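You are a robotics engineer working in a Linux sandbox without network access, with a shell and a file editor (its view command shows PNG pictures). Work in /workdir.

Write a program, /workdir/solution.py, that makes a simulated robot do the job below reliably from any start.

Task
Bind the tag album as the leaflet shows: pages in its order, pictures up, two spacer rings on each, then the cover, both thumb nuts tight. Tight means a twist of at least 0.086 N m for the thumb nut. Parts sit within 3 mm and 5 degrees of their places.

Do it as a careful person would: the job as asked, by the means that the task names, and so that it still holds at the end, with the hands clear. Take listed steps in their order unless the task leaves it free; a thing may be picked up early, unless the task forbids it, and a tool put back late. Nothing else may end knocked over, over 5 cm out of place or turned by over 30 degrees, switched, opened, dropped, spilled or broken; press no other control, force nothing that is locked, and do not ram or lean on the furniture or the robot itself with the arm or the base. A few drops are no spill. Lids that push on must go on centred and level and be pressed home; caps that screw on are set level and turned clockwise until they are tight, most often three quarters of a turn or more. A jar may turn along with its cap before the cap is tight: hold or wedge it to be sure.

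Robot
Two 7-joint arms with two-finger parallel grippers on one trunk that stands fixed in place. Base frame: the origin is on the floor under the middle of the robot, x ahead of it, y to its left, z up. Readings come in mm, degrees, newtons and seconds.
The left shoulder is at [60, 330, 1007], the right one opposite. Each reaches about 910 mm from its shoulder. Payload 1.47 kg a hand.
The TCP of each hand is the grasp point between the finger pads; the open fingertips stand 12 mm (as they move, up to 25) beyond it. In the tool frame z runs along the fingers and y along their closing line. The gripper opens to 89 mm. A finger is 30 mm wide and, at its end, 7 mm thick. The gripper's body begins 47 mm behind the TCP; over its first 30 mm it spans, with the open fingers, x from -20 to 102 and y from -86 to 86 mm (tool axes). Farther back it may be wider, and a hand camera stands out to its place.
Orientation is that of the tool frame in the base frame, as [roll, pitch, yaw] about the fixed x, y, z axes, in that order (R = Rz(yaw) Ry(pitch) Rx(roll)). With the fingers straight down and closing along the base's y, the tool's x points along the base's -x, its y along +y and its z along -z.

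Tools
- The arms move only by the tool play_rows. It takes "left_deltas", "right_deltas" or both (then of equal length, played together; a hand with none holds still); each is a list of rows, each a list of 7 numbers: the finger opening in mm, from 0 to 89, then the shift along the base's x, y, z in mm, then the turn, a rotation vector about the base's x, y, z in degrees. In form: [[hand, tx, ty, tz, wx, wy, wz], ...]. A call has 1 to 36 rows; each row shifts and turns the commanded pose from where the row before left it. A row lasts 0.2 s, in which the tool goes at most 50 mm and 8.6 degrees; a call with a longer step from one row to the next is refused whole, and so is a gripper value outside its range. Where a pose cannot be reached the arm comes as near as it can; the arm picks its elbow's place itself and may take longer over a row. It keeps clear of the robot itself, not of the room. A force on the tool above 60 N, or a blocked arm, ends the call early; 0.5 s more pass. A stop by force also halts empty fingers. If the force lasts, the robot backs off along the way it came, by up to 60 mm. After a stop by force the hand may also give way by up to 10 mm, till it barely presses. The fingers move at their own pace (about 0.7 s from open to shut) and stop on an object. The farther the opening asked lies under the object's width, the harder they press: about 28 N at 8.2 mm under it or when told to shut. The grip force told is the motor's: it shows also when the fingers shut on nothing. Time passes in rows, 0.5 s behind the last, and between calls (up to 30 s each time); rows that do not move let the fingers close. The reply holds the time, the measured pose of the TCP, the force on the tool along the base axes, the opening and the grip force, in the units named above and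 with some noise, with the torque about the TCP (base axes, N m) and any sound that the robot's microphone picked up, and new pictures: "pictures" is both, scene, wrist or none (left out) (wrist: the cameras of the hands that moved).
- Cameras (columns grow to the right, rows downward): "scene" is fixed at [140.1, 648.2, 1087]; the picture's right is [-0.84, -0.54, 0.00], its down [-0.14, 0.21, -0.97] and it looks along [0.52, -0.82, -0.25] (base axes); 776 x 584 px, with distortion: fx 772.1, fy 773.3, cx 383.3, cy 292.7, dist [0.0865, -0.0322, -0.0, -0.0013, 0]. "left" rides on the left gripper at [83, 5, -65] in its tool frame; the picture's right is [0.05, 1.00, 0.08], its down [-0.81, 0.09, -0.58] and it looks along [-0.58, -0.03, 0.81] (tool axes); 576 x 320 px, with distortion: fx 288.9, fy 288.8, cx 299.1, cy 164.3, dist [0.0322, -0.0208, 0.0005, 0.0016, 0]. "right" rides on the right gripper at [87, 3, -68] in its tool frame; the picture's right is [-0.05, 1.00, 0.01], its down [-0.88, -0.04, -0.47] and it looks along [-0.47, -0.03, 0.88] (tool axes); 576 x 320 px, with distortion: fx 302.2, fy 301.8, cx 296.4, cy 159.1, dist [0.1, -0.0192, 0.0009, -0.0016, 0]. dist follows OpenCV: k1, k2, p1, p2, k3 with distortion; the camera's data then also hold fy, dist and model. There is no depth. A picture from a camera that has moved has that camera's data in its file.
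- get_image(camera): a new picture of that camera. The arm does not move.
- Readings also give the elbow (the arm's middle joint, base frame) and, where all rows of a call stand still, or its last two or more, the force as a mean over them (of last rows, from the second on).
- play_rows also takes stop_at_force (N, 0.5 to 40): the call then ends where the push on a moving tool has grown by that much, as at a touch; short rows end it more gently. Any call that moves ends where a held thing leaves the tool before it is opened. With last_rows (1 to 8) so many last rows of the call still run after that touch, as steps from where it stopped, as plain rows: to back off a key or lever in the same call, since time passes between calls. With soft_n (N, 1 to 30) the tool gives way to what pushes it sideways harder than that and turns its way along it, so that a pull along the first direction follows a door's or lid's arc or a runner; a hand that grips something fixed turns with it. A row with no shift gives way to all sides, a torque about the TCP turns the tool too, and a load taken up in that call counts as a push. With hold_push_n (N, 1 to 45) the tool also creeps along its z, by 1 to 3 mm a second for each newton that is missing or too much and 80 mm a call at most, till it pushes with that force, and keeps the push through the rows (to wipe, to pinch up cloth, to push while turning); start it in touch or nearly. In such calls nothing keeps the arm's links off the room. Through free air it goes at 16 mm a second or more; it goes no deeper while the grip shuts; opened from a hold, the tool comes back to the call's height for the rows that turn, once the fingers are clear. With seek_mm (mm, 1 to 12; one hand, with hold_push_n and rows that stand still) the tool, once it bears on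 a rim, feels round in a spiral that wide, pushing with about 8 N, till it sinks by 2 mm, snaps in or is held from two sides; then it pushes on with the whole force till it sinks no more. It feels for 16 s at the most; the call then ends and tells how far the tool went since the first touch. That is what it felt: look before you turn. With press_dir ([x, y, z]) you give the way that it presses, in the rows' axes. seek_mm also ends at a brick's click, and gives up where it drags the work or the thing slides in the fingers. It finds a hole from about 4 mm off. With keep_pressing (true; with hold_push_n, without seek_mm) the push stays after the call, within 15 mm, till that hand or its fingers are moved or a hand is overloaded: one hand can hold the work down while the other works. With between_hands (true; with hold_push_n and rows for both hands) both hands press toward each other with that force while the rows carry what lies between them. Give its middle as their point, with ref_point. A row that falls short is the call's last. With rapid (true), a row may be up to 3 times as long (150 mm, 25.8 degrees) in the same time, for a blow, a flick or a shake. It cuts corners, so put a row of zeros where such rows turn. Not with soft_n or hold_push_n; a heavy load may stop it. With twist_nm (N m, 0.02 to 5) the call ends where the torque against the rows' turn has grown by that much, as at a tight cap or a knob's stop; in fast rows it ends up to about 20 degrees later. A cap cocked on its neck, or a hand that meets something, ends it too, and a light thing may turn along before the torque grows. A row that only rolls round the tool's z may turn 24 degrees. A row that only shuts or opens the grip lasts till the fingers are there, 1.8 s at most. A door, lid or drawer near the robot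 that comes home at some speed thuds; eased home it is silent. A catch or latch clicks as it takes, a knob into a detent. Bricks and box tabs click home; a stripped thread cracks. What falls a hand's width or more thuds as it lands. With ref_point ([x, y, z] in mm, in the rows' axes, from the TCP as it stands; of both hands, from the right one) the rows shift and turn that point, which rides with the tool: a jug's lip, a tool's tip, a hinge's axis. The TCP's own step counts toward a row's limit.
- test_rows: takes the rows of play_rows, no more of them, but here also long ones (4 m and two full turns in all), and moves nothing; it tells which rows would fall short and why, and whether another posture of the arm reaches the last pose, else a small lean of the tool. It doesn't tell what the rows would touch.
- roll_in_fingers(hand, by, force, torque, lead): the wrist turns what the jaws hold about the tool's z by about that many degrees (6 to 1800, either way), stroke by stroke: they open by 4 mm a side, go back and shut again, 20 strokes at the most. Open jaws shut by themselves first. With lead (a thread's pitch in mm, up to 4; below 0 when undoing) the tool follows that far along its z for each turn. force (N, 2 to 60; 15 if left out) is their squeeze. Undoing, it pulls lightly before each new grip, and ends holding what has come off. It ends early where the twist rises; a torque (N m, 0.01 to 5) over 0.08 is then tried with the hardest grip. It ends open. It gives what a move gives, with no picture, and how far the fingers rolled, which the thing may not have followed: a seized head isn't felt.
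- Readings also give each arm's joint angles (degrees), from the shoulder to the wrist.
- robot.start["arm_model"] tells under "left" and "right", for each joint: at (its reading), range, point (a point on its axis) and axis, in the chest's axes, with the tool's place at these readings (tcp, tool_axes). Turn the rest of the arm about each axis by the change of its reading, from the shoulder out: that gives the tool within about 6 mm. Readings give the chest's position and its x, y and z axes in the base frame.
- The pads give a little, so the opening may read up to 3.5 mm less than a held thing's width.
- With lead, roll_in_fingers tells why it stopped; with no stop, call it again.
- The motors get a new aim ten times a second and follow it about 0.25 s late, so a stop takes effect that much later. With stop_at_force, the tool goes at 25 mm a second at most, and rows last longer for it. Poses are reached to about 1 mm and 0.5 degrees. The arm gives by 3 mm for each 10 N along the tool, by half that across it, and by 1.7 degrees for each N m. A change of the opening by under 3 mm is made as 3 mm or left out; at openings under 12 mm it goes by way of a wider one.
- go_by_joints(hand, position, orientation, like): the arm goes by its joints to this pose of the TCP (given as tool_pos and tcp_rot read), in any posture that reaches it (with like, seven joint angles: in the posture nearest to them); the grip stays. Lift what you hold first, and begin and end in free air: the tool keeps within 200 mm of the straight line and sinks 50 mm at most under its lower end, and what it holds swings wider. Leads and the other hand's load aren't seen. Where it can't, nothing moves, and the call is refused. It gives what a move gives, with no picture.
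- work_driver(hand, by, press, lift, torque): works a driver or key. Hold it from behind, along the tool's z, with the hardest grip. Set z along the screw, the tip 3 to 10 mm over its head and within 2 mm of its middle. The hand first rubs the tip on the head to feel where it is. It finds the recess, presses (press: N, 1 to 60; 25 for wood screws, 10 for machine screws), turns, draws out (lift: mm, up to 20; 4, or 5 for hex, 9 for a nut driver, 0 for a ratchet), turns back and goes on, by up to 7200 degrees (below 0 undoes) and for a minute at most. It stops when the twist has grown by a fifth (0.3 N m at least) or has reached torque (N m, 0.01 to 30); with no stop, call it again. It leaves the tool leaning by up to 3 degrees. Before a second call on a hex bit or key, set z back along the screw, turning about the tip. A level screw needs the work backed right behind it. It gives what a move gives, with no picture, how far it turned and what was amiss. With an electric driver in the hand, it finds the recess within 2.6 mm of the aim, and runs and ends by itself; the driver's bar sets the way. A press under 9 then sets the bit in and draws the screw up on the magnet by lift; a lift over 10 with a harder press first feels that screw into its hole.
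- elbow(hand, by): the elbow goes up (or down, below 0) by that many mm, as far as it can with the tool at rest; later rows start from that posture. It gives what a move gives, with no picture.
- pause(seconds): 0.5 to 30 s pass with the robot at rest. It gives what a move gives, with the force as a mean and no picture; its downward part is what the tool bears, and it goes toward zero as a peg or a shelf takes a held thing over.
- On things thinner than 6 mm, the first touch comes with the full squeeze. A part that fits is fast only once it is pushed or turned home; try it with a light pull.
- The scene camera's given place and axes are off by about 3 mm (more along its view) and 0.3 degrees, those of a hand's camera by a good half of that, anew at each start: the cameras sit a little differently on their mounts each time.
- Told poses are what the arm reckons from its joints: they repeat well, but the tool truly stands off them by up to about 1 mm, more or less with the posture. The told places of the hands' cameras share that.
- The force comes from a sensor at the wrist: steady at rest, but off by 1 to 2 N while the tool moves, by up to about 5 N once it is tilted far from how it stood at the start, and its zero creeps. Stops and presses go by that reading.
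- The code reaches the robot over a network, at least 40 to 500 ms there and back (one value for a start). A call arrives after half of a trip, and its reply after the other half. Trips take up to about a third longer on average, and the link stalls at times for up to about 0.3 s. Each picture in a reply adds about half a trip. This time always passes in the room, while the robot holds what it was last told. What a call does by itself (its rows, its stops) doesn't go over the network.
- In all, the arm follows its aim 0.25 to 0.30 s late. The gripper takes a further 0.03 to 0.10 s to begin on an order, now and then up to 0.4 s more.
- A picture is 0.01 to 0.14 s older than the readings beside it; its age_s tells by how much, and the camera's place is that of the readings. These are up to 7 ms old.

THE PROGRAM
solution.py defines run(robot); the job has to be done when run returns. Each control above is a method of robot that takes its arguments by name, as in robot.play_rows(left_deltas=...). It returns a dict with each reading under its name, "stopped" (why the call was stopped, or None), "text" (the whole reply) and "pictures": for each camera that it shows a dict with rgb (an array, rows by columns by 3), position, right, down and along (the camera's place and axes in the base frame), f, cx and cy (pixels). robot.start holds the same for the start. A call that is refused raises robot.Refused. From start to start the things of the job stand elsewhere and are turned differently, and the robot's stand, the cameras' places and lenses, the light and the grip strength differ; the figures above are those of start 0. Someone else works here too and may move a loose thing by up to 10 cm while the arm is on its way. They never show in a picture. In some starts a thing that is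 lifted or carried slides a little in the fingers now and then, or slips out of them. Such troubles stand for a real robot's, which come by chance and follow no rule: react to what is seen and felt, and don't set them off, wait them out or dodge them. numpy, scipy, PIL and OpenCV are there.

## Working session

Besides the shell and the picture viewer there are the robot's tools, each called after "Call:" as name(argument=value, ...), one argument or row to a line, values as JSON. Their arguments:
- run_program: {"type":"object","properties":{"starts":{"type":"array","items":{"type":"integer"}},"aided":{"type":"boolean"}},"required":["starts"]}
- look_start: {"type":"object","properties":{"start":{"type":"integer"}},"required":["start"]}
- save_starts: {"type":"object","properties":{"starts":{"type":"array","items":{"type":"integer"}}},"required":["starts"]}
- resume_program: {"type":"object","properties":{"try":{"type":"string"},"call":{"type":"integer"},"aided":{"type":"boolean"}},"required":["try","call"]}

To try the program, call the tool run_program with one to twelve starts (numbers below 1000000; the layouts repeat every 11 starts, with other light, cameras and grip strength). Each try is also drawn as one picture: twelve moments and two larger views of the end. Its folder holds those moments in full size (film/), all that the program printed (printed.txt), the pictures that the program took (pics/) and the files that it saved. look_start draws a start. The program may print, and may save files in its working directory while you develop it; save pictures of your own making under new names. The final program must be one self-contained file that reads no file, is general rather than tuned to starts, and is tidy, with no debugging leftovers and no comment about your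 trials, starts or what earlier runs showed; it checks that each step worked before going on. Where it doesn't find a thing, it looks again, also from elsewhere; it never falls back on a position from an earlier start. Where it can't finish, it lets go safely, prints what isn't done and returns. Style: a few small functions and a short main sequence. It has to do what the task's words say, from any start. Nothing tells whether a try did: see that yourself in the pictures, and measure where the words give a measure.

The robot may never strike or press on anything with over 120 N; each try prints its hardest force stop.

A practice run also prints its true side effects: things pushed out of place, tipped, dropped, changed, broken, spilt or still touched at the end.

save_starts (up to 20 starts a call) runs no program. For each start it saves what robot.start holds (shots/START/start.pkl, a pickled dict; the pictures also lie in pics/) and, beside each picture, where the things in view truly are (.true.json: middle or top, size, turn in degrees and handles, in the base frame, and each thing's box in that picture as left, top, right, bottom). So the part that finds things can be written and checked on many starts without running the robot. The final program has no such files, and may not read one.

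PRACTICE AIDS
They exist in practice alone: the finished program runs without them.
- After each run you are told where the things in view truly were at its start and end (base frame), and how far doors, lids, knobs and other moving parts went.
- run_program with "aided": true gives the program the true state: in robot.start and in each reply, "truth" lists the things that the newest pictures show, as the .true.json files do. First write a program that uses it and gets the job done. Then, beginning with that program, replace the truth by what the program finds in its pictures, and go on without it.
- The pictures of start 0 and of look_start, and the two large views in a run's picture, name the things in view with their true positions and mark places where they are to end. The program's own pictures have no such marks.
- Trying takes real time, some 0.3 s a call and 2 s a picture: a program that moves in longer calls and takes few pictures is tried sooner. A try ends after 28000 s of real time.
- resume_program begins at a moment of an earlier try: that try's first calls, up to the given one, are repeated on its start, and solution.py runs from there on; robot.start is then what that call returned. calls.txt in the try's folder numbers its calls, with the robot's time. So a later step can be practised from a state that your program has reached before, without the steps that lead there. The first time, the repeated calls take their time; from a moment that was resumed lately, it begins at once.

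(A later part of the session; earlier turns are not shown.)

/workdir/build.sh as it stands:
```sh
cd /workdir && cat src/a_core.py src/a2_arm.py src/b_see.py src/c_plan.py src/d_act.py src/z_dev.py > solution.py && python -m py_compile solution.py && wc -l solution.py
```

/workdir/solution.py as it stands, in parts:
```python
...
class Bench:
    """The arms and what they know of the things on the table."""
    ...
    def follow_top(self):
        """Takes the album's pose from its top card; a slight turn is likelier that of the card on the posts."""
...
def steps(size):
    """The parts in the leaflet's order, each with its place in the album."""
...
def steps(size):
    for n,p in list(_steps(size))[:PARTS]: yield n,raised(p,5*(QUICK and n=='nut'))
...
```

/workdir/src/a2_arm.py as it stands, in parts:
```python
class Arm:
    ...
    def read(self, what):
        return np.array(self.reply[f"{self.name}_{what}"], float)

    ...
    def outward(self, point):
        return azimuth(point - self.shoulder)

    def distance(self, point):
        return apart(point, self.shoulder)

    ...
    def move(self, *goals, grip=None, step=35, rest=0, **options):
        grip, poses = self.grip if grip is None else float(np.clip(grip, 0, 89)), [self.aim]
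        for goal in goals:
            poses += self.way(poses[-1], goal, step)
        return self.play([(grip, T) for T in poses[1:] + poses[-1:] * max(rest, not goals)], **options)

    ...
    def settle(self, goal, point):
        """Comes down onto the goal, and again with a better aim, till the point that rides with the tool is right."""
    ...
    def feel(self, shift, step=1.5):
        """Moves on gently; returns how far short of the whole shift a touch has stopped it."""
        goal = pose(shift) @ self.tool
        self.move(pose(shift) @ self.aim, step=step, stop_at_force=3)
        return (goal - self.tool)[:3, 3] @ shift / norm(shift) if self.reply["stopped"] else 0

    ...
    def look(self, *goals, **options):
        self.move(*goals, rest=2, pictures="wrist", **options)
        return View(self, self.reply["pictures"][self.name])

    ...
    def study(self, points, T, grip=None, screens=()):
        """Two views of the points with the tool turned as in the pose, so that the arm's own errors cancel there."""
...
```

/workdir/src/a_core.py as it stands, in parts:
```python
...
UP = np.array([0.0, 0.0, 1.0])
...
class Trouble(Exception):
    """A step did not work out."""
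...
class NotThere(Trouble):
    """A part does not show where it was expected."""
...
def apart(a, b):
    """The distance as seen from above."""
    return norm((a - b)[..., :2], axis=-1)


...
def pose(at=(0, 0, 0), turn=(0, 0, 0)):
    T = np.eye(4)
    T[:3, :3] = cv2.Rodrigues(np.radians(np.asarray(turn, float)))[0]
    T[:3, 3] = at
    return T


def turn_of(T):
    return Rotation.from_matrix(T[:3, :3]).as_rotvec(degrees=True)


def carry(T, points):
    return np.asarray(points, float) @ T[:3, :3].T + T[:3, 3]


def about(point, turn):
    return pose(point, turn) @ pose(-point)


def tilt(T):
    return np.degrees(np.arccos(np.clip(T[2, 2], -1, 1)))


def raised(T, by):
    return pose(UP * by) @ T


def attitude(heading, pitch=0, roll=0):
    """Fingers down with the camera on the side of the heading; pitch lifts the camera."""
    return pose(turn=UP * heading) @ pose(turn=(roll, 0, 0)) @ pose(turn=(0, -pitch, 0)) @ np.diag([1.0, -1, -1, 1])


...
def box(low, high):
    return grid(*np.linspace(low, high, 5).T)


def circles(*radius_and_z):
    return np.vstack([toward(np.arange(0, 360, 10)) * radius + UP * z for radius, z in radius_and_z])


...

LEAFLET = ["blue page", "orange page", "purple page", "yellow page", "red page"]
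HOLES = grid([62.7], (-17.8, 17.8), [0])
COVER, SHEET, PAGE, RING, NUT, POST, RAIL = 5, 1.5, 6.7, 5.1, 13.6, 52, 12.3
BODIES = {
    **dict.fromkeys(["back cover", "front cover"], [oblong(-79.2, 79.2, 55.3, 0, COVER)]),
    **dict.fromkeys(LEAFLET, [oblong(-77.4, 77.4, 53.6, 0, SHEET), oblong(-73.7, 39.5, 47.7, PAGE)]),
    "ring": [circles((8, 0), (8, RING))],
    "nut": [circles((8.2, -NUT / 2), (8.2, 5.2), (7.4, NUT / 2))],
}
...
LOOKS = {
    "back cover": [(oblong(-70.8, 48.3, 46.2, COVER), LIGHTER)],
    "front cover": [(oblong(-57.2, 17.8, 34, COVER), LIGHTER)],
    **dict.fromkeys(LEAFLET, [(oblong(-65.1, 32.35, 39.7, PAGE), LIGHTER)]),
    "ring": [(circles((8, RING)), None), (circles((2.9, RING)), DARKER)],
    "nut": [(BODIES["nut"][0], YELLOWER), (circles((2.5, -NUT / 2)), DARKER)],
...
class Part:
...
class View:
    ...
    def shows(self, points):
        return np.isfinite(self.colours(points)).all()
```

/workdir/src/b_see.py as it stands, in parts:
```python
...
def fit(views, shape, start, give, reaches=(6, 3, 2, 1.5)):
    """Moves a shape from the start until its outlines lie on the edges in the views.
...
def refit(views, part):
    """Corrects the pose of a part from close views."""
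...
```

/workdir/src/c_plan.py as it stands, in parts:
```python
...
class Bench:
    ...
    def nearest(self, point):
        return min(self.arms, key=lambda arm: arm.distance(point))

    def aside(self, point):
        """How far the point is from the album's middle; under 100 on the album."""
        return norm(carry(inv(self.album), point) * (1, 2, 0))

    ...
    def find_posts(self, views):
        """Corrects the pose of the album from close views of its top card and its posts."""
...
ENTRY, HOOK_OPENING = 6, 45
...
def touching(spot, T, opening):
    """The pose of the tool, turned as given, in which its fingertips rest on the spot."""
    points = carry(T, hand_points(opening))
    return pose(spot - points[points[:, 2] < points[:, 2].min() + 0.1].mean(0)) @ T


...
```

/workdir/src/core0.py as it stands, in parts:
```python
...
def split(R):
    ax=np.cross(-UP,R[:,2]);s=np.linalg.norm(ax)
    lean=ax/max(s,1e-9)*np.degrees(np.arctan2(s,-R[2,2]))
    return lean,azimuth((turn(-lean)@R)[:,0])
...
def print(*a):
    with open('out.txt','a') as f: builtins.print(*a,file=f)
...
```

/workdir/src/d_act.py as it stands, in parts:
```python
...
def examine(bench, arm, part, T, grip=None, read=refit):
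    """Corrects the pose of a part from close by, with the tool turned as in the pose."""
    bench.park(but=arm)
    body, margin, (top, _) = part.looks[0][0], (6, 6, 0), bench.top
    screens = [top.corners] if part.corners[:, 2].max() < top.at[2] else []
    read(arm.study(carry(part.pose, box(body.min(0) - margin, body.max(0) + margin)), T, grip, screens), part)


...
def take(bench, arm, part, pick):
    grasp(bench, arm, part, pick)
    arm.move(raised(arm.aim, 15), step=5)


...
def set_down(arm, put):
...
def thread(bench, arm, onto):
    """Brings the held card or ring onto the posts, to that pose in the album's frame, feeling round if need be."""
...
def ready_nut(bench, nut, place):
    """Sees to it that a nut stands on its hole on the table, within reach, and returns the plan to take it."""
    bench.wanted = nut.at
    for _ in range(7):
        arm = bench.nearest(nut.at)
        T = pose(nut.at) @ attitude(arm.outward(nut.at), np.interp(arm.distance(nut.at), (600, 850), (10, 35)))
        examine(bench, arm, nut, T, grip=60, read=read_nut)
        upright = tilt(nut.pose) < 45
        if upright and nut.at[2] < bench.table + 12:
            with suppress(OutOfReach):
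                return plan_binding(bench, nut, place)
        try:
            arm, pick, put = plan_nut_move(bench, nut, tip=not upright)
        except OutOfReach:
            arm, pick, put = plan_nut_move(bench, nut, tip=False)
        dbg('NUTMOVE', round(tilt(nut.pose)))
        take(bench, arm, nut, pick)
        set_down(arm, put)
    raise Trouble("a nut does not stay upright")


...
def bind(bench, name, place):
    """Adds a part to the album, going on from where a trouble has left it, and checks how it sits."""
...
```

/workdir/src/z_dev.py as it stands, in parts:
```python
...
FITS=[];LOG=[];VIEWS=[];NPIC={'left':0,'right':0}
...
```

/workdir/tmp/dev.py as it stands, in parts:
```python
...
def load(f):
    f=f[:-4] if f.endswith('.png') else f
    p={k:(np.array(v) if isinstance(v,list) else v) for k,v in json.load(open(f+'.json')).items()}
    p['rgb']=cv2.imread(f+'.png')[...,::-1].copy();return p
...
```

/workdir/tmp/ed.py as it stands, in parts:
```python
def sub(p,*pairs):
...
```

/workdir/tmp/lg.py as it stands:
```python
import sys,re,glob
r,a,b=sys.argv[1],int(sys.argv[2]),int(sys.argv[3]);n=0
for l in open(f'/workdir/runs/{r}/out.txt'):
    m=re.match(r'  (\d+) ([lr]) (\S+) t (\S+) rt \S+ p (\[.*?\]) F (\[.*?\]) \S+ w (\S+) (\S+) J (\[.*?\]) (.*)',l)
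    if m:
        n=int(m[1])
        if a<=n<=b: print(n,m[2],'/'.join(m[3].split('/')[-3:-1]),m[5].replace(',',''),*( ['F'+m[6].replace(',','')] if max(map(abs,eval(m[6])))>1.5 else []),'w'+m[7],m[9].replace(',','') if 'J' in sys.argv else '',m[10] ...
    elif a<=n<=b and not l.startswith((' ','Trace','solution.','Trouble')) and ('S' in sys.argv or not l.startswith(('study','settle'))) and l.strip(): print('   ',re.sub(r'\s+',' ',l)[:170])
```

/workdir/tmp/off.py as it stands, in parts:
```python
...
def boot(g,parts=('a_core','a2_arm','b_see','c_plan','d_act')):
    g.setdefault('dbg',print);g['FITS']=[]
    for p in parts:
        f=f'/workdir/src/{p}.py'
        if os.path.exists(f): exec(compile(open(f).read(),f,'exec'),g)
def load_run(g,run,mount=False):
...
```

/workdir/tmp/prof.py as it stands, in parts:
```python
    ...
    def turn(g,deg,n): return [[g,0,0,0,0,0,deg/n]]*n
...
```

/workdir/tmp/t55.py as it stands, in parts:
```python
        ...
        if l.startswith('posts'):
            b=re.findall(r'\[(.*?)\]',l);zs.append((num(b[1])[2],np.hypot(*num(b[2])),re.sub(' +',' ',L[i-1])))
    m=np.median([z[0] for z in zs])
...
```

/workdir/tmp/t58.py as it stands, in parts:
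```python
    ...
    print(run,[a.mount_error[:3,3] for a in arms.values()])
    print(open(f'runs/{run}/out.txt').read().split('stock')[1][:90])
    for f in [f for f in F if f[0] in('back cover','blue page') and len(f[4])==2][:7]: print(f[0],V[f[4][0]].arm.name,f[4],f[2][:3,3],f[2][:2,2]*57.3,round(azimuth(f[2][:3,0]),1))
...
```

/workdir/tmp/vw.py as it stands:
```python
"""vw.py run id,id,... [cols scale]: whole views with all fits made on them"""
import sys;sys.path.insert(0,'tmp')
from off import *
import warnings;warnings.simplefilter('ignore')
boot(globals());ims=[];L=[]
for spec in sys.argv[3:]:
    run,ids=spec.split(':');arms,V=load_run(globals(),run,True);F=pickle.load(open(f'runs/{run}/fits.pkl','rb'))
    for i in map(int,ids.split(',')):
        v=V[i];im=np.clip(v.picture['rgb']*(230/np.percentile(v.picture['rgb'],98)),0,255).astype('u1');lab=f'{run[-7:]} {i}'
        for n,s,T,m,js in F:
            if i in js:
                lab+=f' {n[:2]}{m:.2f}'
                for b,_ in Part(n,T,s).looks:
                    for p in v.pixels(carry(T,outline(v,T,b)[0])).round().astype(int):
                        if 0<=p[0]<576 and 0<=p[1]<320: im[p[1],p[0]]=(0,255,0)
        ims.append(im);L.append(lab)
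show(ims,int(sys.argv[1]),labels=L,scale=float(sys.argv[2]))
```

```bash
cd /workdir && python tmp/lg.py 023_start47 300 640 | grep 'refit purple\|THREAD\|TROUBLE' | cut -c1-48 | sed 's/purple page//; s/  */ /g' | head -24 | tr '\n' '|'; python tmp/vw.py 2 1.2 023_start47:121,122
```

```text
 refit 0.81 [-0.45 0.17 0.04] [-0| THREAD [1.1 0. 0. ] 5.9 | refit 0.8 [-0.05 -0.26 -0.17] [ | THREAD [0.55 0.95 0. ] 5.6 | refit 0.83 [-0. -0.22 0.23] [ 0.| THREAD [-0.55 0.95 0. ] 6.1 | refit 0.84 [-0.19 0.54 0.13] [-0| THREAD [-1.1 0. 0. ] 6.5 | refit 0.83 [-0.66 0.34 -0.03] [ | THREAD [-0.55 -0.95 0. ] 7.6 | refit 0.83 [-0.33 0.28 0.22] [-0| THREAD [ 0.55 -0.95 0. ] 8.5 | refit 0.78 [ 0.76 -0.63 -0.51] [| refit 0.79 [ 0.34 0.01 -0.33] [-| THREAD 0 7.1 | refit 0.84 [-0.11 -0.08 0.15] [-| THREAD [0.95 0.55 0. ] 7.2 | refit 0.82 [ 0.03 0.03 -0.19] [-| THREAD [0. 1.1 0. ] 6.9 | refit 0.81 [0.35 0.05 0.15] [-0.| THREAD [-0.95 0.55 0. ] 6.7 | refit 0.79 [-0.19 0.27 0.81] [-0| THREAD [-0.95 -0.55 0. ] 7.4 | refit 0.79 [ 0.51 -0.78 -0.79] [|
```

View /workdir/tmp/m.png

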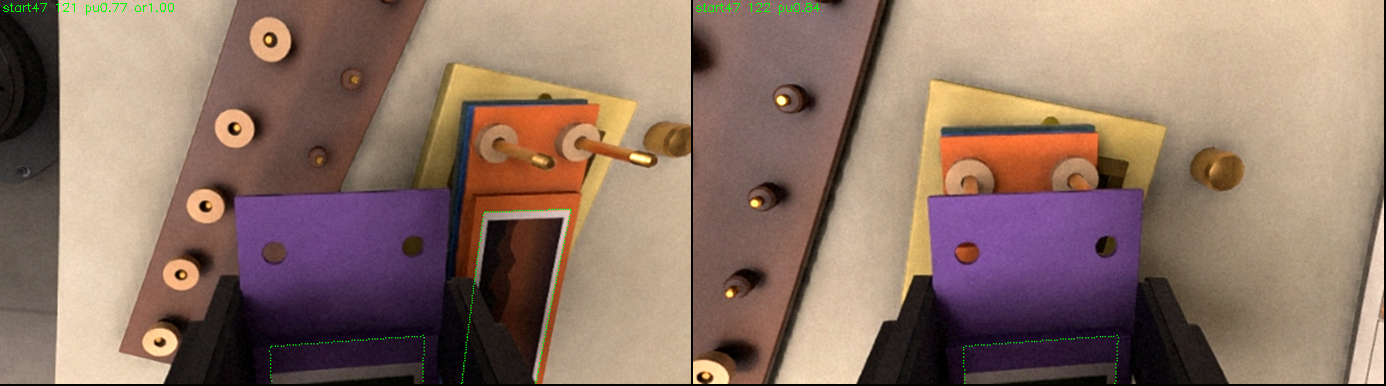

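```bash
cd /workdir && nproc && cat tmp/ed.py && cd tmp && python - <<'E'
from ed import sub
sub('b_see',"max(np.isfinite(contrast).sum(), 0.3 * len(contrast)), scale","max(np.isfinite(contrast).sum(), min(0.3 * len(contrast), 60)), scale")
E
cd .. && cat > tmp/t61.py <<'E'
import sys;sys.path.insert(0,'tmp')
from off import *
from multiprocessing import Pool
dbg=lambda *a:None
boot(globals())
def go(r):
    run=r[5:];arms,V=load_run(globals(),run,True);F=pickle.load(open(r+'/fits.pkl','rb'));out=[];seen={}
    for n,s,T,m,js in F:
        if len(js)==1:
            v=V[js[0]];key=(n,'probe' in v.tag);seen[key]=seen.get(key,0)+1
            if seen[key]>1: continue
            if run=='023_start47' and n[0]=='p': T=T@pose((-7.5,0,0))
            p=Part(n,T,s);refit([v],p);A=p.pose;ma=FITS[-1][3]
            top=BODIES[n][0][:,2].max()
            p=Part(n,T,s);p.looks+=[((circles((RAD,top))+h)*s,None) for h in HOLES];refit([v],p);B=p.pose
            h=HOLES.mean(0)*s
            out.append((run,n,js[0],key[1],ma,FITS[-1][3],carry(inv(T)@A,h)-h,carry(inv(T)@B,h)-h,v.shows(carry(T,HOLES*s))))
    return out
RAD=2.9
O=sum(Pool(4).map(go,sorted(glob.glob('runs/02[23]*'))),[])
for pr in (0,1):
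    S=[o for o in O if o[3]==pr and o[8]];D=np.array([o[7]-o[6] for o in S]);print(pr,len(S),'holes-panel mean',D.mean(0),'sd',D.std(0),'max',abs(D).max(0),min(o[4] for o in S),min(o[5] for o in S))
for o in O:
    if abs(o[6]).max()>.7 or abs(o[7]).max()>.9 or o[4]<.8: print(*o[:4],round(o[4],2),round(o[5],2),o[6],o[7])
E
python tmp/t61.py
```

```text
2
def sub(p,*pairs):
    p='/workdir/src/'+p+'.py';s=open(p).read()
    for a,b in zip(pairs[::2],pairs[1::2]):
        if isinstance(a,tuple):
            i=s.index(a[0]);j=s.index(a[1],i) if a[1] else len(s);s=s[:i]+b+s[j:]
        else:
            assert a in s,a
            s=s.replace(a,b)
    open(p,'w').write(s)
0 62 holes-panel mean [-0.12  0.03 -0.43] sd [0.19 0.1  0.53] max [0.79 0.3  2.39] 0.8384888740882879 0.763299337987828
1 62 holes-panel mean [-0.09  0.04 -0.12] sd [0.22 0.11 0.48] max [0.65 0.36 1.34] 1.0 0.9154114971373604
022_start13 orange page 67 True 1.0 0.99 [ 0.02  0.03 -0.67] [ 0.04  0.09 -1.34]
022_start13 front cover 176 False 1.0 0.99 [-0.02 -0.   -0.13] [-0.18 -0.01 -1.05]
022_start13 front cover 177 True 1.0 0.96 [0.08 0.04 0.41] [0.3  0.36 1.48]
022_start15 front cover 136 False 1.0 0.98 [-0.02  0.02 -0.13] [-0.24 -0.03 -1.6 ]
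022_start15 front cover 137 True 1.0 0.98 [-0.02  0.   -0.07] [0.17 0.03 1.12]
022_start16 orange page 130 False 1.0 1.0 [-0.01 -0.   -0.14] [-0.1   0.02 -1.45]
022_start16 orange page 131 True 1.0 0.98 [ 0.01 -0.    0.02] [-0.08  0.13 -1.32]
022_start16 front cover 207 False 1.0 0.98 [-0.    0.02 -0.01] [-0.2  -0.12 -1.14]
022_start17 red page 115 False 1.0 1.0 [ 0.01 -0.    0.05] [-0.14 -0.02 -0.93]
022_start19 yellow page 101 False 1.0 1.0 [-0.02  0.07  0.21] [-0.01 -0.1  -1.76]
022_start19 yellow page 102 True 1.0 0.95 [-0.01  0.05  0.17] [-0.04 -0.05 -0.93]
022_start20 purple page 77 False 1.0 1.0 [ 0.   -0.01 -0.05] [ 0.06 -0.08 -0.94]
022_start21 orange page 56 False 1.0 1.0 [ 0.11 -0.   -0.73] [ 0.17 -0.1  -1.92]
022_start7 yellow page 107 False 0.84 0.76 [-0.72 -0.29 -1.06] [-0.44  0.   -0.69]
023_start23 red page 111 False 1.0 1.0 [ 0.01 -0.    0.04] [-0.11 -0.05 -1.12]
023_start24 blue page 48 True 1.0 1.0 [-0.36 -0.02  1.54] [-0.36 -0.02  1.54]
023_start27 front cover 232 False 1.0 0.98 [ 0. -0.  0.] [-0.18 -0.05 -0.99]
023_start27 front cover 233 True 1.0 0.97 [-0.    0.   -0.01] [0.26 0.07 1.06]
023_start29 front cover 142 False 1.0 1.0 [ 0.01 -0.01  0.16] [-0.14 -0.12 -2.23]
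023_start29 front cover 143 True 1.0 0.96 [-0.   -0.   -0.07] [-0.07  0.09 -1.25]
023_start31 purple page 77 False 1.0 1.0 [ 0. -0. -0.] [ 0.06 -0.1  -1.06]
023_start47 purple page 121 False 1.0 1.0 [-0.66 -0.02  0.29] [-0.91  0.22  0.06]
023_start47 purple page 122 True 1.0 1.0 [-0.71  0.11  0.34] [-1.11  0.44 -0.04]
```

```bash
cd /workdir && cat > tmp/t62.py <<'E'
import sys,re;sys.path.insert(0,'tmp')
from off import *
from multiprocessing import Pool
cv2.setNumThreads(1)
dbg=lambda *a:None
boot(globals())
B=LOOKS['nut'][:2]
VAR={'old':B,'rims':B+[(circles((8.0,5.6)),None),(circles((8.2,-NUT/2)),None)],'top':B+[(circles((7.8,6.2)),None)]}
num=lambda s:np.array(list(map(float,s.replace(',',' ').split())))
def go(r):
    run=r[5:];L=open(r+'/out.txt').read().split('\n');out=[];done=[]
    arms,V=load_run(globals(),run,True)
    for i,l in enumerate(L):
        if l.startswith('stock'): s=float(l.split()[1])
        if l.startswith('read_nut'):
            b=re.findall(r'\[(.*?)\]',l);at=num(b[0]);ax=num(b[1]);ids=num(re.findall(r'\[(.*?)\]',L[i+1])[2]).astype(int)
            if sum(apart(at,d)<3 for d in done)>0: continue
            done.append(at);vs=[V[j] for j in ids];res={}
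            for k,looks in VAR.items():
                looks=[(b*s,p) for b,p in looks]
                st=[pose(at+UP*by,(t,0,0)) for by in(-4,0,4) for t in (0,180)]+[pose(at,UP*h)@pose(turn=(0,90,0)) for h in range(0,360,30)]
                f=[fit(vs,looks,S,(4,4,4,20*(abs(S[2,2])<.5)),(10,6,4,3,2,1.5)) for S in st]
                res[k]=(max(f[:6],key=lambda x:x[1])[:2],max(f[6:],key=lambda x:x[1])[:2])
            out.append((run,ids,at,ax,res))
    return out
O=sum(Pool(2).map(go,sorted(glob.glob('runs/02[0123]*')),1),[])
pickle.dump(O,open('tmp/nutreg.pkl','wb'))
E
time OMP_NUM_THREADS=1 python tmp/t62.py; cat > tmp/t63.py <<'E'
import pickle,numpy as np
np.set_printoptions(precision=2,suppress=True,linewidth=220)
O=pickle.load(open('tmp/nutreg.pkl','rb'));print(len(O))
for k in O[0][4]:
    for up in (1,0):
        S=[o for o in O if (abs(o[3][2])>.5)==up and max(x[1] for x in o[4]['old'])>.55]
        a=np.array([[x[1] for x in o[4][k]] for o in S]);a=a if up else a[:,::-1]
        print(k,'upright' if up else 'lying',len(S),'score',np.percentile(a[:,0],[0,5,25,50]),'margin',np.percentile(a[:,0]-a[:,1],[0,3,10,25,50]),'dz',np.mean([o[4][k][1-up][0][2,3]-o[4]['old'][1-up][0][2,3] for o in S]).round(2))
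for o in O:
    d=[o[4][k][0][1]-o[4][k][1][1] for k in o[4]]
    if min(map(abs,d))<.04 or len(set(np.sign(d)))>1 or max(x[1] for x in o[4]['old'])<.6: print(o[0],o[1],o[2].round(),o[3][2],*[f"{k} {v[0][1]:.2f}/{v[1][1]:.2f}" for k,v in o[4].items()])
E
python tmp/t63.py
```

```text
147
old upright 119 score [0.57 0.7  0.82 0.89] margin [-0.04  0.08  0.14  0.21  0.26] dz 0.0
old lying 20 score [0.56 0.56 0.65 0.8 ] margin [-0.03 -0.02  0.06  0.16  0.26] dz 0.0
rims upright 119 score [0.55 0.66 0.75 0.79] margin [-0.08  0.07  0.11  0.16  0.2 ] dz -0.38
rims lying 20 score [0.57 0.57 0.63 0.71] margin [-0.03 -0.01  0.03  0.15  0.21] dz 0.24
top upright 119 score [0.54 0.63 0.72 0.77] margin [-0.12  0.03  0.08  0.12  0.16] dz -0.27
top lying 20 score [0.58 0.58 0.66 0.8 ] margin [-0.01  0.02  0.1   0.18  0.3 ] dz 0.12
020_start2 [575 576] [587. 120. 737.] 0.0 old 0.31/0.35 rims 0.37/0.45 top 0.39/0.42
020_start2 [596 597] [ 790. -217.  738.] 0.0 old 0.39/0.56 rims 0.32/0.57 top 0.37/0.58
020_start2 [602 603] [ 590. -100.  748.] -0.0 old 0.05/0.06 rims 0.07/0.07 top 0.07/0.07
020_start2 [623 624] [573.  45. 732.] -1.0 old 0.34/0.37 rims 0.39/0.39 top 0.38/0.40
020_start7 [35 36] [670. 232. 765.] -0.0 old 0.23/0.25 rims 0.18/0.30 top 0.19/0.24
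020_start8 [74 75] [584. 199. 759.] 0.0 old 0.27/0.40 rims 0.32/0.40 top 0.31/0.42
020_start8 [176 177] [ 842. -207.  751.] 0.0 old 0.41/0.56 rims 0.43/0.59 top 0.40/0.58
020_start8 [182 183] [530. 262. 750.] -0.0 old 0.06/0.07 rims 0.08/0.09 top 0.08/0.10
021_start7 [261 262] [685.  89. 762.] 1.0 old 0.51/0.37 rims 0.55/0.36 top 0.51/0.40
022_start11 [28 29] [878. 114. 747.] 1.0 old 0.57/0.60 rims 0.57/0.53 top 0.58/0.58
022_start14 [30 31] [ 741. -159.  763.] 1.0 old 0.72/0.60 rims 0.68/0.54 top 0.60/0.58
022_start16 [30 31] [533.  26. 748.] 1.0 old 0.71/0.61 rims 0.67/0.55 top 0.57/0.57
022_start19 [32 33] [529. 183. 752.] 1.0 old 0.62/0.65 rims 0.59/0.68 top 0.54/0.67
022_start20 [28 29] [724. -38. 764.] 1.0 old 0.78/0.60 rims 0.69/0.54 top 0.65/0.62
023_start24 [167 168] [985.  25. 732.] -0.0 old 0.21/0.16 rims 0.14/0.16 top 0.21/0.16
023_start26 [28 29] [735. 267. 748.] 0.0 old 0.63/0.62 rims 0.56/0.57 top 0.53/0.64
023_start28 [28 29] [815. 124. 750.] 0.0 old 0.62/0.60 rims 0.60/0.58 top 0.60/0.59
023_start28 [34 35] [737.  97. 749.] -0.0 old 0.58/0.65 rims 0.56/0.60 top 0.63/0.67
023_start29 [28 29] [783. 362. 753.] -1.0 old 0.64/0.58 rims 0.77/0.52 top 0.55/0.52
real	1m35.461s
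user	2m57.211s
sys	0m1.962s
```

```bash
cd /workdir && for n in ring nut; do cat runs/02[0123]*/out.txt | grep -a -B1 "^BOUND $n" | grep -a '^refit' | awk '{print $3}' | sort -n | awk '{a[NR]=$1} END{for(i=1;i<=14;i++)printf "%s ",a[i]; print "... med",a[int(NR/2)],NR}'; done; grep -a 'plan blue' runs/023_start27/out.txt | cut -c1-130; cat runs/02[23]*/out.txt | grep -a -A4 '^study' | awk '/^study/{c=$NF} /aim_at_posts/{if(c>0)print c; c=0}' | sort -n | tail -12 | cut -c1-5 | tr '\n' ' '
```

```text
0.59 0.61 0.62 0.63 0.63 0.69 0.7 0.71 0.71 0.72 0.73 0.73 0.74 0.74 ... med 0.87 317
0.62 0.64 0.66 0.67 0.7 0.71 0.71 0.71 0.71 0.71 0.71 0.71 0.71 0.72 ... med 0.75 41
plan blue page [ 562. -367.  754.] right 0.3 [0.  0.  0.3 0. ] G [-7.  0. 19.] [-20.   0.] 180 post [187.  62.  54.] [25. 78. 97.]
plan blue page [ 562. -366.  754.] right 0.3 [0.  0.  0.3 0. ] G [-7.  0. 19.] [-20.   0.] 180 post [186.  62.  53.] [26. 78. 97.]
plan blue page [ 563. -365.  754.] right 0.3 [0.  0.1 0.2 0. ] G [-5.  0. 19.] [-15.   0.] 180 post [195.  58.  57.] [ 24.  78. 10
15.32 15.32 15.36 15.69 15.72 15.77 15.97 17.41 17.63 17.74 17.79 18.45 
```

```bash
cd /workdir/tmp && python - <<'E'
from ed import sub
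sub('a_core',"from functools import cached_property","from functools import cached_property, partial",
"COVER, SHEET, PAGE, RING, NUT, POST, RAIL = 5, 1.5, 6.7, 5.1, 13.6, 52, 12.3","COVER, SHEET, PAGE, RING, NUT, POST, THREAD, RAIL = 5, 1.5, 6.7, 5.1, 13.6, 52, 8.5, 12.3",
'''        self.round = name in ("ring", "nut")
''','''        self.round = name in ("ring", "nut")
        self.hole = np.zeros(3) if self.round else HOLES.mean(0) * size
''')
sub('a2_arm',"if self.held and not -8 < self.width - self.held.width < 3:","if self.held and part[-1][0] < self.held.width and not -8 < self.width - self.held.width < 3:",
'self.move(*goals, rest=2, pictures="wrist", **options)','self.move(*goals, rest=4, pictures="wrist", **options)')
sub('b_see','''def refit(views, part):
    """Corrects the pose of a part from close views."""''','''def refit(views, part, least=0.55, or_at=()):
    """Corrects the pose of a part from close views, which have to match at least that share of its outlines."""''',
"for start in starts for reaches in (near, (14, 9, *near))]","for start in (*starts, *or_at) for reaches in (near, (14, 9, *near))]",
"if best < 0.55:","if best < least:",
"def read_nut(views, nut):","def read_nut(views, nut, least):",
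"    refit(views, nut)\n","    refit(views, nut, least)\n")
sub('c_plan',"self.cards, self.rings, self.nuts, self.bumps = {}, [], [], []","self.cards, self.rings, self.nuts, self.bumps, self.levels = {}, [], [], [], []",
'''                 if apart(self.tips, spot).min() > 12 and (spot[2] < self.table + 35 or self.aside(spot) < 100)]''',
'''                 if apart(self.tips, spot).min() > 12 and self.nearest(spot).distance(spot) < 920
                 and (spot[2] < self.table + 35 or self.aside(spot) < 100)]''',
'''        for arm in self.arms:
            arm.clear_level =''','''        self.levels.append(self.album[2, 3])
        for arm in self.arms:
            arm.clear_level =''',
'''    def park(self, but=None):''','''    def miss(self, part, place):
        """How far the holes of a part are from where they would be at that place in the album."""
        return carry(inv(self.album) @ part.pose, part.hole) - carry(place, part.hole)

    def park(self, but=None):''',
"(pitch / 35) ** 2 + abs(roll) / 7","max(pitch / 35, -pitch / 15) ** 2 + abs(roll) / 7")
sub('d_act',
'''def see_held(arm, views):
    """Finds how a card sits in the fingers, and blanks out the held part in the views."""
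    part = arm.held
    if not part.round:
        part.pose = views[-1].tool @ arm.hold
''','''def look_for(bench, arm, part, T, read):
    """Examines a part, and again from two other sides if it does not show clearly."""
    with suppress(NotThere):
        return examine(bench, arm, part, T, 60, partial(read, least=0.7))
    with suppress(NotThere):
        return examine(bench, arm, part, arm.easy(part.at) @ pose(turn=UP * 45), 60, partial(read, least=0.65))
    return examine(bench, arm, part, arm.easy(part.at) @ pose(turn=UP * -45), 60, partial(read, least=0.5))


def see_held(arm, views):
    """Finds how a card sits in the fingers, and blanks out the held part in the views."""
    part = arm.held
    part.pose = arm.tool @ arm.hold
    if not part.round:
''',
("def probe(","def thread("),'''def probe(bench, arm, onto, offset):
    """Lowers the held part over the posts, shifted by the offset; returns how far it stays above the pose."""
    part = arm.held
    above = bench.album @ pose(offset + UP * (ENTRY + 5)) @ onto
    arm.settle(above @ inv(arm.hold), carry(above, part.hole))
    way, step = {"ring": (8, 1.2), "nut": (8, 0.6)}.get(part.name, (6, 1.2))
    arm.feel(-(ENTRY + way) * bench.album[:3, 2], step)
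    see_held(arm, [] if part.round else [arm.look()])
    dbg('THREAD', part.name, offset, round(bench.miss(part, onto)[2], 1))
    return bench.miss(part, onto)[2]


def aim_at_posts(bench, arm, onto):
    """Looks at the posts past the held part, and again if the album does not seem to lie level at its height."""
    for _ in range(3):
        panel = carry(bench.top[0].pose, box((-25, -23, PAGE), (66, 23, PAGE)))
        views = arm.study(np.r_[panel, np.repeat(bench.tips, 15, 0)], bench.album @ onto @ inv(arm.hold))
        see_held(arm, views)
        bench.find_posts(views)
        if abs(bench.album[2, 3] - np.median(bench.levels)) < 1.5 and tilt(bench.album) < 1.5:
            return
        dbg('AGAIN', bench.album[2, 3] - np.median(bench.levels), tilt(bench.album))


''',
'''    part = arm.held
    part.pose = arm.tool @ arm.hold
    room =''','''    part = arm.held
    room =''',
'''def hold_album(''','''def ease_down(arm, part, radius):
    """Frees a ring or card that has caught under the posts' threads, by rubbing it in small circles."""
    spot = carry(part.pose, (0 if part.round else 30, 0, part.body[:, 2].max()))
    arm.move(grip=9)
    arm.settle(touching(spot + UP * 6, arm.easy(spot), 9), spot)
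    arm.feel(-10 * UP, 1)
    dbg('EASE', part.name, radius)
    arm.move(*[pose(shift) @ arm.aim for shift in circles((radius / 2, -0.7), (radius, -1.5))[::4]])
    arm.rise()


def hold_album(''',
'''        arm = bench.nearest(nut.at)
        T = pose(nut.at) @ attitude(arm.outward(nut.at), np.interp(arm.distance(nut.at), (600, 850), (10, 35)))
        examine(bench, arm, nut, T, grip=60, read=read_nut)
''','''        arm = bench.nearest(nut.at)
        look_for(bench, arm, nut, arm.easy(nut.at), read_nut)
''',
'''        dbg('NUTMOVE', round(tilt(nut.pose)))
        take(bench, arm, nut, pick)
        set_down(arm, put)
''','''        dbg('NUTMOVE', round(tilt(nut.pose)))
        with suppress(NotThere):
            take(bench, arm, nut, pick)
            set_down(arm, put)
''',
("def on_posts(","def bind("),'''def sight_threaded(bench, name, place):
    """The part that was last threaded, in its place or caught under the threads."""
    (arm, put), part = bench.threaded, Part(name, bench.album @ place, bench.size)
    rise = max((POST - THREAD) * bench.size - place[2, 3], 0)
    caught = raised(part.pose, rise) @ about(part.hole, (0, 0 if part.round else -np.degrees(rise / 140), 0))
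    look_for(bench, arm, part, put, partial(refit, or_at=[caught]))
    if norm(bench.miss(part, place)[:2]) > 5:
        raise NotThere(f"the {name} lies beside the posts")
    return part


def on_posts(bench, name, place):
    """The part that was last threaded, eased down if need be; None if it is not on the posts."""
    with suppress(NotThere):
        part = bench.threaded and sight_threaded(bench, name, place)
        for radius in (1.5, 2, 2.5):
            if part and name != "nut" and bench.miss(part, place)[2] > 3.2:
                ease_down(bench.threaded[0], part, radius)
                part = sight_threaded(bench, name, place)
        return part


''',
'''    off = inv(bench.album @ place) @ part.pose
    dbg('BOUND', name, off[:3, 3], turn_of(off))
    if norm(off[:2, 3]) > 3 or off[2, 3] > 3.5 or norm(turn_of(off)) > 3:
        raise Trouble(f"the {name} does not sit in its place")
    if not part.round:
        bench.cards[name], bench.skew = part, turn_of(off)[2]
''','''    miss, turn = bench.miss(part, place), turn_of(inv(bench.album) @ part.pose)
    dbg('BOUND', name, miss, turn)
    if norm(miss[:2]) > 3 or miss[2] > 3.2 or not part.round and norm(turn) > 3:
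        raise Trouble(f"the {name} does not sit in its place")
    if not part.round:
        bench.cards[name], bench.skew = part, turn[2]
''')
sub('a2_arm','''    def posture(self, T):''','''    def easy(self, point):
        """A pose of the tool at the point that comes easily to the arm."""
        return pose(point) @ attitude(self.outward(point), np.interp(self.distance(point), (600, 850), (10, 35)))

    def posture(self, T):''')
sub('z_dev',"for _,T in (path[i:]+path[-1:]*2)[:2]]","for _,T in (path[i:]+path[-1:]*2)[:2]];path+=[(s.held.width-10,path[-1][1])]")
E
cd .. && sh build.sh && python -c "import solution" && cat tmp/t35.py | head -30; cat runs/023_start32/calls.txt | sed -n '108,110p'
```

```text
1393 solution.py
import sys;sys.path.insert(0,'tmp')
from off import *
import warnings;warnings.simplefilter('ignore')
boot(globals())
for st in range(11,22):
    dbg=lambda *a:0;t=time.time()
    b,V,T=bench_of(globals(),st);out=[];dbg=lambda *a:out.append(f'{a[3][0]}{a[4]:.0f}'+(f'({a[7][0]:.0f},{a[7][2]:.0f})' if a[1] not in('ring','nut') else ''))
    out.append(len(b.free_spots(b.nuts[0],pose(),[0])))
    for nut in b.nuts[:2]:
        out.append('| n');nut.pose[2,3]=max(nut.at[2],b.table+6.8*b.size)
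        try: plan_binding(b,nut,list(steps(b.size))[-1][1])
        except OutOfReach:
            with suppress(OutOfReach): plan_nut_move(b,nut,False)
    b.nuts=[]
    for n,place in steps(b.size):
      if n in b.cards:
        c=b.cards[n];out.append('| '+n[:2])
        try: plan_binding(b,c,place)
        except OutOfReach:
            with suppress(OutOfReach): arm,pick,put=plan_relay(b,c,place);c.pose=raised(put@inv(pick)@c.pose,-6);plan_binding(b,c,place)
        c.pose=b.album@place
      elif n=='ring':
        with suppress(OutOfReach): plan_binding(b,b.rings[0],place)
        b.rings.pop(0)
      b.bound.append((n,place))
    print('L',st%11,round(time.time()-t),*out)
108 231.5 s play_rows
109 233.8 s play_rows
110 235.3 s play_rows
```

```bash
cd /workdir && cat > tmp/mkres.py <<'E'
"""mkres.py run:call ... : solution.py with a harness that restores the bench's state at those calls"""
import sys,re,pickle,numpy as np,os
S={}
for spec in sys.argv[2:]:
    run,call=spec.split(':');call=int(call);n=0;nb=1;arm=None
    D=pickle.load(open(f'runs/{run}/views.pkl','rb'));F=pickle.load(open(f'runs/{run}/fits.pkl','rb'))
    L=open(f'runs/{run}/out.txt').read().split('\n')
    for i,l in enumerate(L):
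        m=re.match(r'  (\d+) ([lr]) (\S+) t (\S+)',l)
        if m:
            if int(m[1])>call: break
            t=float(m[4])
            if 'probe' in m[3]: arm=m[2]
            if 'fetch/take' in m[3]: arm=None
        if l.startswith('stock'): size,table=map(float,l.split()[1:3])
        if l.startswith('BOUND') and not L[i+1].startswith('TROUBLE'): nb+=1;arm=None
    cards={f[0]:f[2].tolist() for f in F if D[f[4][-1]]['call']<=call and f[0] not in('ring','nut')}
    put=[d for d in D if d['call']<=call and 'aim_at' in d['tag']][-1]['tool'].tolist()
    S[t]=dict(size=size,table=table,nb=nb,arm=arm,cards=cards,put=put,me={d['arm']:d['mount_error'].tolist() for d in D})
    print(run,t,nb,arm)
st=pickle.load(open('shots/0/start.pkl','rb'))
os.system('sh build.sh')
open('solution.py','a').write(f'''
STATES={S!r}
BASE={ {'chest position':list(map(float,st['chest position'])),'arm_model':{k:{'point':np.array(v['point']).tolist()} for k,v in st['arm_model'].items() if k in('left','right')}}!r}
MORE={sys.argv[1]}
_bi=Bench.__init__
def _bench_init(b,robot):
    global PARTS
    s=STATES[min(STATES,key=lambda t:abs(t-robot.start['t']))]
    _bi(b,robot);b.size,b.table=s['size'],s['table']
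    b.cards={{n:Part(n,np.array(T),b.size) for n,T in s['cards'].items()}}
    b.bound+=list(steps(b.size))[:s['nb']-1];PARTS=min(18,s['nb']-1+MORE)
    b.album=b.top[0].pose@inv(b.top[1]);b.follow_top()
    for a in b.arms:
        a.mount_error=np.array(s['me'][a.name])
        if a.name[0]==s['arm']: b.threaded=a,np.array(s['put'])
Bench.__init__=_bench_init
_run2=run
class Again:
    def __init__(s,r):
        s.r=r;s.start=dict(BASE,**r.start);s.start['pictures']={{c:r.get_image(camera=c)['pictures'][c] for c in('left','right')}}
    def __getattr__(s,n): return getattr(s.r,n)
def run(robot): _run2(Again(robot))
''')
E
python tmp/mkres.py 1 023_start32:109 023_start28:257 023_start47:74 023_start31:393 023_start23:418 && python -c "import solution"; python tmp/t35.py 2>&1 | cut -c1-200
```

```text
1393 solution.py
023_start32 233.8 3 l
023_start28 629.4 8 l
023_start47 180.6 1 l
023_start31 879.8 16 r
023_start23 841.1 16 r
L 0 10 26 | n l26 l4 | n l1 | bl r4(9,20) r0 r0 | or r0(-6,16) r0 r0 | pu r1(5,19) r0 r0 | ye r1(5,19) r0 r0 | re r0(-7,19) r0 r0 | fr r16(8,23)
L 1 9 22 | n l1 | n r3 | bl l0(5,19) l0 l0 | or l1(10,20) l0 l0 | pu l0(5,19) l0 l0 | ye l0(5,19) l0 l0 | re r1(-12,19) l0 l0 | fr r3(-10,21)
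L 2 9 25 | n r2 | n l1 | bl l1(1,20) l0 l0 | or r1(-25,20) l0 l0 | pu l10(5,18) l0 l0 | ye l134(-31,20) l11(-37,25) l0 l0 | re r4(-19,20) l0 l0 | fr r2(-24,20)
L 3 10 27 | n l1 | n r2 | bl l0(3,18) l0 l0 | or l0(-3,18) l0 l0 | pu r10(-34,19) l0 l0 | ye r10(-34,19) r7(-32,19) r10(-56,19) l0 l0 | re l2(-2,22) l0 l0 | fr r213(-50,22) r207(-44,22)
L 4 9 20 | n l0 | n l0 | bl l2(21,19) r0 l0 | or r0(-11,19) r0 l0 | pu r0(-11,19) r0 l0 | ye l2(21,19) r0 l0 | re l2(23,20) r0 l0 | fr r0(-17,22)
L 5 11 16 | n r0 | n l2 | bl r1(-1,17) r0 r0 | or l97(20,19) l64(-36,19) r0 r0 | pu r1(5,17) r0 r0 | ye l16(6,19) l2(-18,22) r2(-48,19) r0 r0 | re l3(15,19) r0 r0 | fr r0(-11,22)
L 6 9 26 | n l1 | n l21 l3 | bl l2(21,20) l0 l0 | or r1(-17,20) l0 l0 | pu r3(-31,20) l0 l0 | ye l4(7,17) l0 l0 | re r1(-21,20) l0 l0 | fr r2(-45,23)
L 7 9 12 | n l20 l7 | n r2 | bl r2(-17,20) l0 l0 | or l2(-19,20) l0 l0 | pu l0(-3,18) l0 l0 | ye l0(-3,18) l0 l0 | re l2(-13,18) l0 l0 | fr r1(-15,23)
L 8 10 21 | n l0 | n r2 | bl l1(17,20) l0 l0 | or l0(-5,17) l0 l0 | pu l0(-5,17) l0 l0 | ye r4(-25,20) l0 l0 | re l1(-7,17) l0 l0 | fr r124(-1,20) r4(26,23) l1(24,23)
L 9 10 26 | n r0 | n r0 | bl r0(0,17) r0 r0 | or r2(13,20) r0 r0 | pu l8(27,19) r0 r0 | ye r0(-6,17) r0 r0 | re l3(21,19) r0 r0 | fr r0(12,20)
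L 10 9 20 | n l2 | n l2 | bl l0(-3,18) l0 l0 | or r6(-15,19) l0 l0 | pu l1(6,16) l0 l0 | ye r4(-22,19) l0 l0 | re l0(-3,18) l0 l0 | fr l27(56,22) l28(56,22)
```

Call:
resume_program(
  try="023_start32",
  call=109,
)

```text
start 32: the program ran to its end; ended at 360 s after 58 calls; force stops 0; side effects: none; picture: runs/024_start32/film.png
truly, at the start (base frame, mm): blue page middle [589.0, 358.0, 750.0], turned 121.0 degrees; spacer ring middle [654.0, -15.0, 754.0], turned -92.0 degrees; spacer ring middle [647.0, 27.0, 754.0], turned 120.0 degrees; orange page middle [748.0, -181.0, 750.0], turned 108.0 degrees; spacer ring middle [639.0, 69.0, 754.0], turned -57.0 degrees; spacer ring middle [632.0, 112.0, 754.0], turned 88.0 degrees; purple page middle [753.0, 419.0, 750.0], turned 103.0 degrees; spacer ring middle [616.0, -65.0, 754.0], turned -84.0 degrees; spacer ring middle [609.0, -23.0, 754.0], turned 80.0 degrees; yellow page middle [653.0, -195.0, 750.0], turned 102.0 degrees; spacer ring middle [602.0, 20.0, 754.0], turned -73.0 degrees; spacer ring middle [595.0, 62.0, 754.0], turned 91.0 degrees; red page middle [667.0, 386.0, 750.0], turned 110.0 degrees; spacer ring middle [587.0, 105.0, 754.0], turned -68.0 degrees; spacer ring middle [580.0, 147.0, 754.0], turned 97.0 degrees; front cover middle [836.0, -137.0, 749.0], turned -64.0 degrees
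truly, at the end (base frame, mm): blue page middle [728.0, 88.0, 756.0], turned -84.0 degrees; spacer ring middle [654.0, -15.0, 754.0], turned -92.0 degrees; spacer ring middle [703.0, 149.0, 757.0], turned 113.0 degrees; orange page middle [748.0, -181.0, 750.0], turned 108.0 degrees; spacer ring middle [739.0, 152.0, 757.0], turned -68.0 degrees; spacer ring middle [632.0, 112.0, 754.0], turned 88.0 degrees; purple page middle [753.0, 419.0, 750.0], turned 103.0 degrees; spacer ring middle [616.0, -66.0, 754.0], turned -84.0 degrees; spacer ring middle [609.0, -23.0, 754.0], turned 80.0 degrees; yellow page middle [653.0, -195.0, 750.0], turned 102.0 degrees; spacer ring middle [602.0, 19.0, 754.0], turned -73.0 degrees; spacer ring middle [595.0, 62.0, 754.0], turned 91.0 degrees; red page middle [667.0, 386.0, 750.0], turned 110.0 degrees; spacer ring middle [587.0, 104.0, 754.0], turned -68.0 degrees; spacer ring middle [580.0, 147.0, 754.0], turned 97.0 degrees; front cover middle [836.0, -137.0, 749.0], turned -64.0 degrees
The album is bound.
```

```bash
cd /workdir; python tmp/lg.py 024_start32 28 60 | grep -v 'stock\|park\|home' | cut -c1-130
```

```text
28 r survey/look [784.9 -470.4 944.0] w88.8  
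29 r survey/look [785.4 -280.0 944.3] w88.8  
30 r survey/look [705.3 -280.3 951.2] w88.8  
31 r survey/look [626.6 -280.1 958.3] w88.8  
32 r survey/look [547.7 -280.2 965.1] w88.8  
33 r survey/look [547.5 -89.7 965.0] w88.8  
34 r survey/look [626.5 -89.7 958.3] w88.8  
35 r survey/look [705.6 -90.0 950.8] w88.8  
36 r survey/look [785.2 -89.9 944.0] w88.8  
38 r work/survey [520.2 -480.2 1007.1] w88.8  
39 l study/look [669.4 199.9 848.7] w59.9  
40 l study/look [669.0 107.2 848.7] w59.9  
    refit ring 0.82 [ 0.08 -2.1 40.48] [0. 0. 0.] [26, 27] [703.41 148.23 793.48] 
41 l on_posts/ease_down [669.0 107.1 848.7] w8.7  
42 l ease_down/settle [708.2 146.6 837.3] w8.7  
43 l ease_down/settle [707.6 146.6 832.1] w8.7  
44 l ease_down/settle [708.9 147.0 832.2] w8.7  
45 l ease_down/settle [708.2 146.9 832.6] w8.7  
46 l ease_down/feel [708.8 146.9 827.4] w8.7  STOP row
    EASE ring 1.5 
47 l on_posts/ease_down [708.9 146.1 825.9] w8.7  
48 l ease_down/rise [708.6 145.7 841.6] w8.7  
49 l ease_down/rise [709.0 145.9 849.9] w8.7  
50 l study/look [668.3 107.7 849.0] w59.9  
51 l study/look [668.8 199.7 848.6] w59.9  
    refit ring 0.9 [-0.44 -1.66 1.6 ] [0. 0. 0.] [28, 29] [702.88 148.67 754.6 ] 
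    BOUND ring [-1.61 0.62 1.59] [0. 0. 0.] 
52 l let_go/release [668.8 199.7 848.6] w68.9  
53 l release/rise [669.0 199.8 864.6] w68.9  
54 l release/rise [668.5 199.8 863.9] w68.9  
    real 102.12592220306396 cpu 7.327257239 
```

Call:
resume_program(
  try="023_start47",
  call=74,
)

```text
start 47: the program ran to its end; ended at 357 s after 73 calls; force stops 0; side effects: none; picture: runs/025_start47/film.png
truly, at the start (base frame, mm): blue page middle [601.0, 383.0, 760.0], turned 113.0 degrees; spacer ring middle [614.0, 54.0, 764.0], turned 71.0 degrees; spacer ring middle [620.0, 94.0, 764.0], turned -107.0 degrees; orange page middle [676.0, 420.0, 760.0], turned -60.0 degrees; spacer ring middle [625.0, 134.0, 764.0], turned -117.0 degrees; spacer ring middle [633.0, 173.0, 764.0], turned 82.0 degrees; purple page middle [706.0, -220.0, 760.0], turned 103.0 degrees; spacer ring middle [568.0, 20.0, 764.0], turned -110.0 degrees; spacer ring middle [572.0, 61.0, 764.0], turned -113.0 degrees; yellow page middle [795.0, -199.0, 760.0], turned -92.0 degrees; spacer ring middle [578.0, 100.0, 764.0], turned 90.0 degrees; spacer ring middle [585.0, 140.0, 764.0], turned 83.0 degrees; red page middle [751.0, 445.0, 760.0], turned -65.0 degrees; spacer ring middle [593.0, 180.0, 764.0], turned -80.0 degrees; spacer ring middle [599.0, 220.0, 764.0], turned -108.0 degrees; front cover middle [886.0, -201.0, 759.0], turned -92.0 degrees
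truly, at the end (base frame, mm): blue page middle [736.0, 101.0, 771.0], turned -76.0 degrees; spacer ring middle [614.0, 54.0, 764.0], turned 71.0 degrees; spacer ring middle [620.0, 94.0, 764.0], turned -107.0 degrees; orange page middle [676.0, 420.0, 760.0], turned -60.0 degrees; spacer ring middle [625.0, 134.0, 764.0], turned -117.0 degrees; spacer ring middle [633.0, 173.0, 764.0], turned 82.0 degrees; purple page middle [706.0, -220.0, 760.0], turned 103.0 degrees; spacer ring middle [568.0, 20.0, 764.0], turned -110.0 degrees; spacer ring middle [572.0, 61.0, 764.0], turned -113.0 degrees; yellow page middle [795.0, -199.0, 760.0], turned -92.0 degrees; spacer ring middle [578.0, 100.0, 764.0], turned 90.0 degrees; spacer ring middle [585.0, 140.0, 764.0], turned 83.0 degrees; red page middle [751.0, 445.0, 760.0], turned -65.0 degrees; spacer ring middle [593.0, 180.0, 764.0], turned -80.0 degrees; front cover middle [886.0, -201.0, 759.0], turned -92.0 degrees; thumb nut middle [811.0, 185.0, 753.0], turned -53.0 degrees
The album is bound.
```

```bash
cd /workdir && python tmp/lg.py 025_start47 38 70 | grep -v 'stock\|park\|home\|settle\|rise' | cut -c1-130; python tmp/mkres.py 3 023_start31:393 023_start23:418
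```

```text
38 r work/survey [520.4 -479.2 1006.8] w88.8  
39 l study/look [828.0 202.1 857.9] w60.0  
40 l study/look [769.9 109.6 857.2] w60.0  
    read_nut [811.87 185.25 751.79] [0. 0. 1.] -0.24920054149437243 
    refit nut 0.83 [-0.03 0.03 -0.18] [0. 0. 0.] [26, 27] [811.84 185.28 751.62] 
    plan nut [812. 185. 752.] left 1.0 [0. 0. 1. 0.] G [ 0. 0. 23.] [20. 0.] 0 post [36. 52. 15.] [82. 50. 26.] gap 2.7 31.6 tilt 
41 l study/look [548.5 208.0 863.6] w60.0  
42 l study/look [601.7 306.4 863.4] w60.0  
    read_nut [549.65 288.93 750.97] [0. 0. 1.] -0.1825208576750308 
    refit nut 0.95 [ 0. -0. 0.02] [0. 0. 0.] [28, 29] [549.65 288.92 750.99] 
    plan nut [550. 289. 751.] left 0.1 [0. 0. 0.1 0. ] G [ 0. 0. 21.] [5. 0.] 60 post [241. 43. 72.] [26. 78. 4.] gap 2.5 31.5 til
43 l study/look [638.5 81.7 866.0] w60.0  
44 l study/look [731.7 105.3 866.3] w60.0  
    refit blue page 1.0 [ 0.48 2.76 18.7 ] [ -1.05 -12.61 0.44] [30, 31] [736.56 102.43 785.53] 
45 l on_posts/ease_down [731.7 105.3 866.4] w9.2  
51 l ease_down/feel [733.2 127.7 823.0] w9.2  
    EASE blue page 1.5 
52 l on_posts/ease_down [733.5 126.8 822.2] w9.2  
55 l study/look [731.0 105.5 868.0] w60.0  
56 l study/look [637.0 81.6 867.7] w60.0  
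    refit blue page 1.0 [ 0.25 2.13 12.32] [-1.17 -8.26 0.12] [32, 33] [736.33 101.8 779.15] 
57 l on_posts/ease_down [637.0 81.5 867.7] w8.5  
61 l ease_down/feel [732.1 128.0 814.3] w8.5  
    EASE blue page 2 
62 l on_posts/ease_down [733.8 126.6 812.6] w8.5  
65 l study/look [731.3 105.2 868.7] w60.5  
66 l study/look [637.2 81.7 867.6] w60.5  
    refit blue page 1.0 [0.31 1.19 1.73] [-0.98 -0.63 0.04] [34, 35] [736.39 100.86 768.55] 
    BOUND blue page [ 1.07 -0.51 2.48] [-0.98 -0.63 0.04] 
67 l let_go/release [637.2 81.7 867.6] w69.2  
1393 solution.py
023_start31 879.8 16 r
023_start23 841.1 16 r
```

```bash
cd /workdir/tmp && python - <<'E'
from ed import sub
sub('d_act',("def ease_down(","def hold_album("),'''def ease_down(arm, part, by, radius):
    """Pushes down a ring or card that has caught on the posts, and rubs it in small circles if it stays."""
    spot = carry(part.pose, (0 if part.round else 20, 0, part.body[:, 2].max()))
    arm.move(grip=9)
    arm.settle(touching(spot + UP * 6, arm.easy(spot), 9), spot)
    dbg('EASE', part.name, radius)
    if arm.feel(-(by + 6) * UP):
        arm.move(*[pose(shift) @ arm.aim for shift in circles((radius / 2, -0.7), (radius, -1.5))[::4]])
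    arm.rise()


''',"ease_down(bench.threaded[0], part, radius)","ease_down(bench.threaded[0], part, bench.miss(part, place)[2], radius)")
E
cd ..; python tmp/mkres.py 3 023_start31:393 023_start23:418
```

```text
1393 solution.py
023_start31 879.8 16 r
023_start23 841.1 16 r
```

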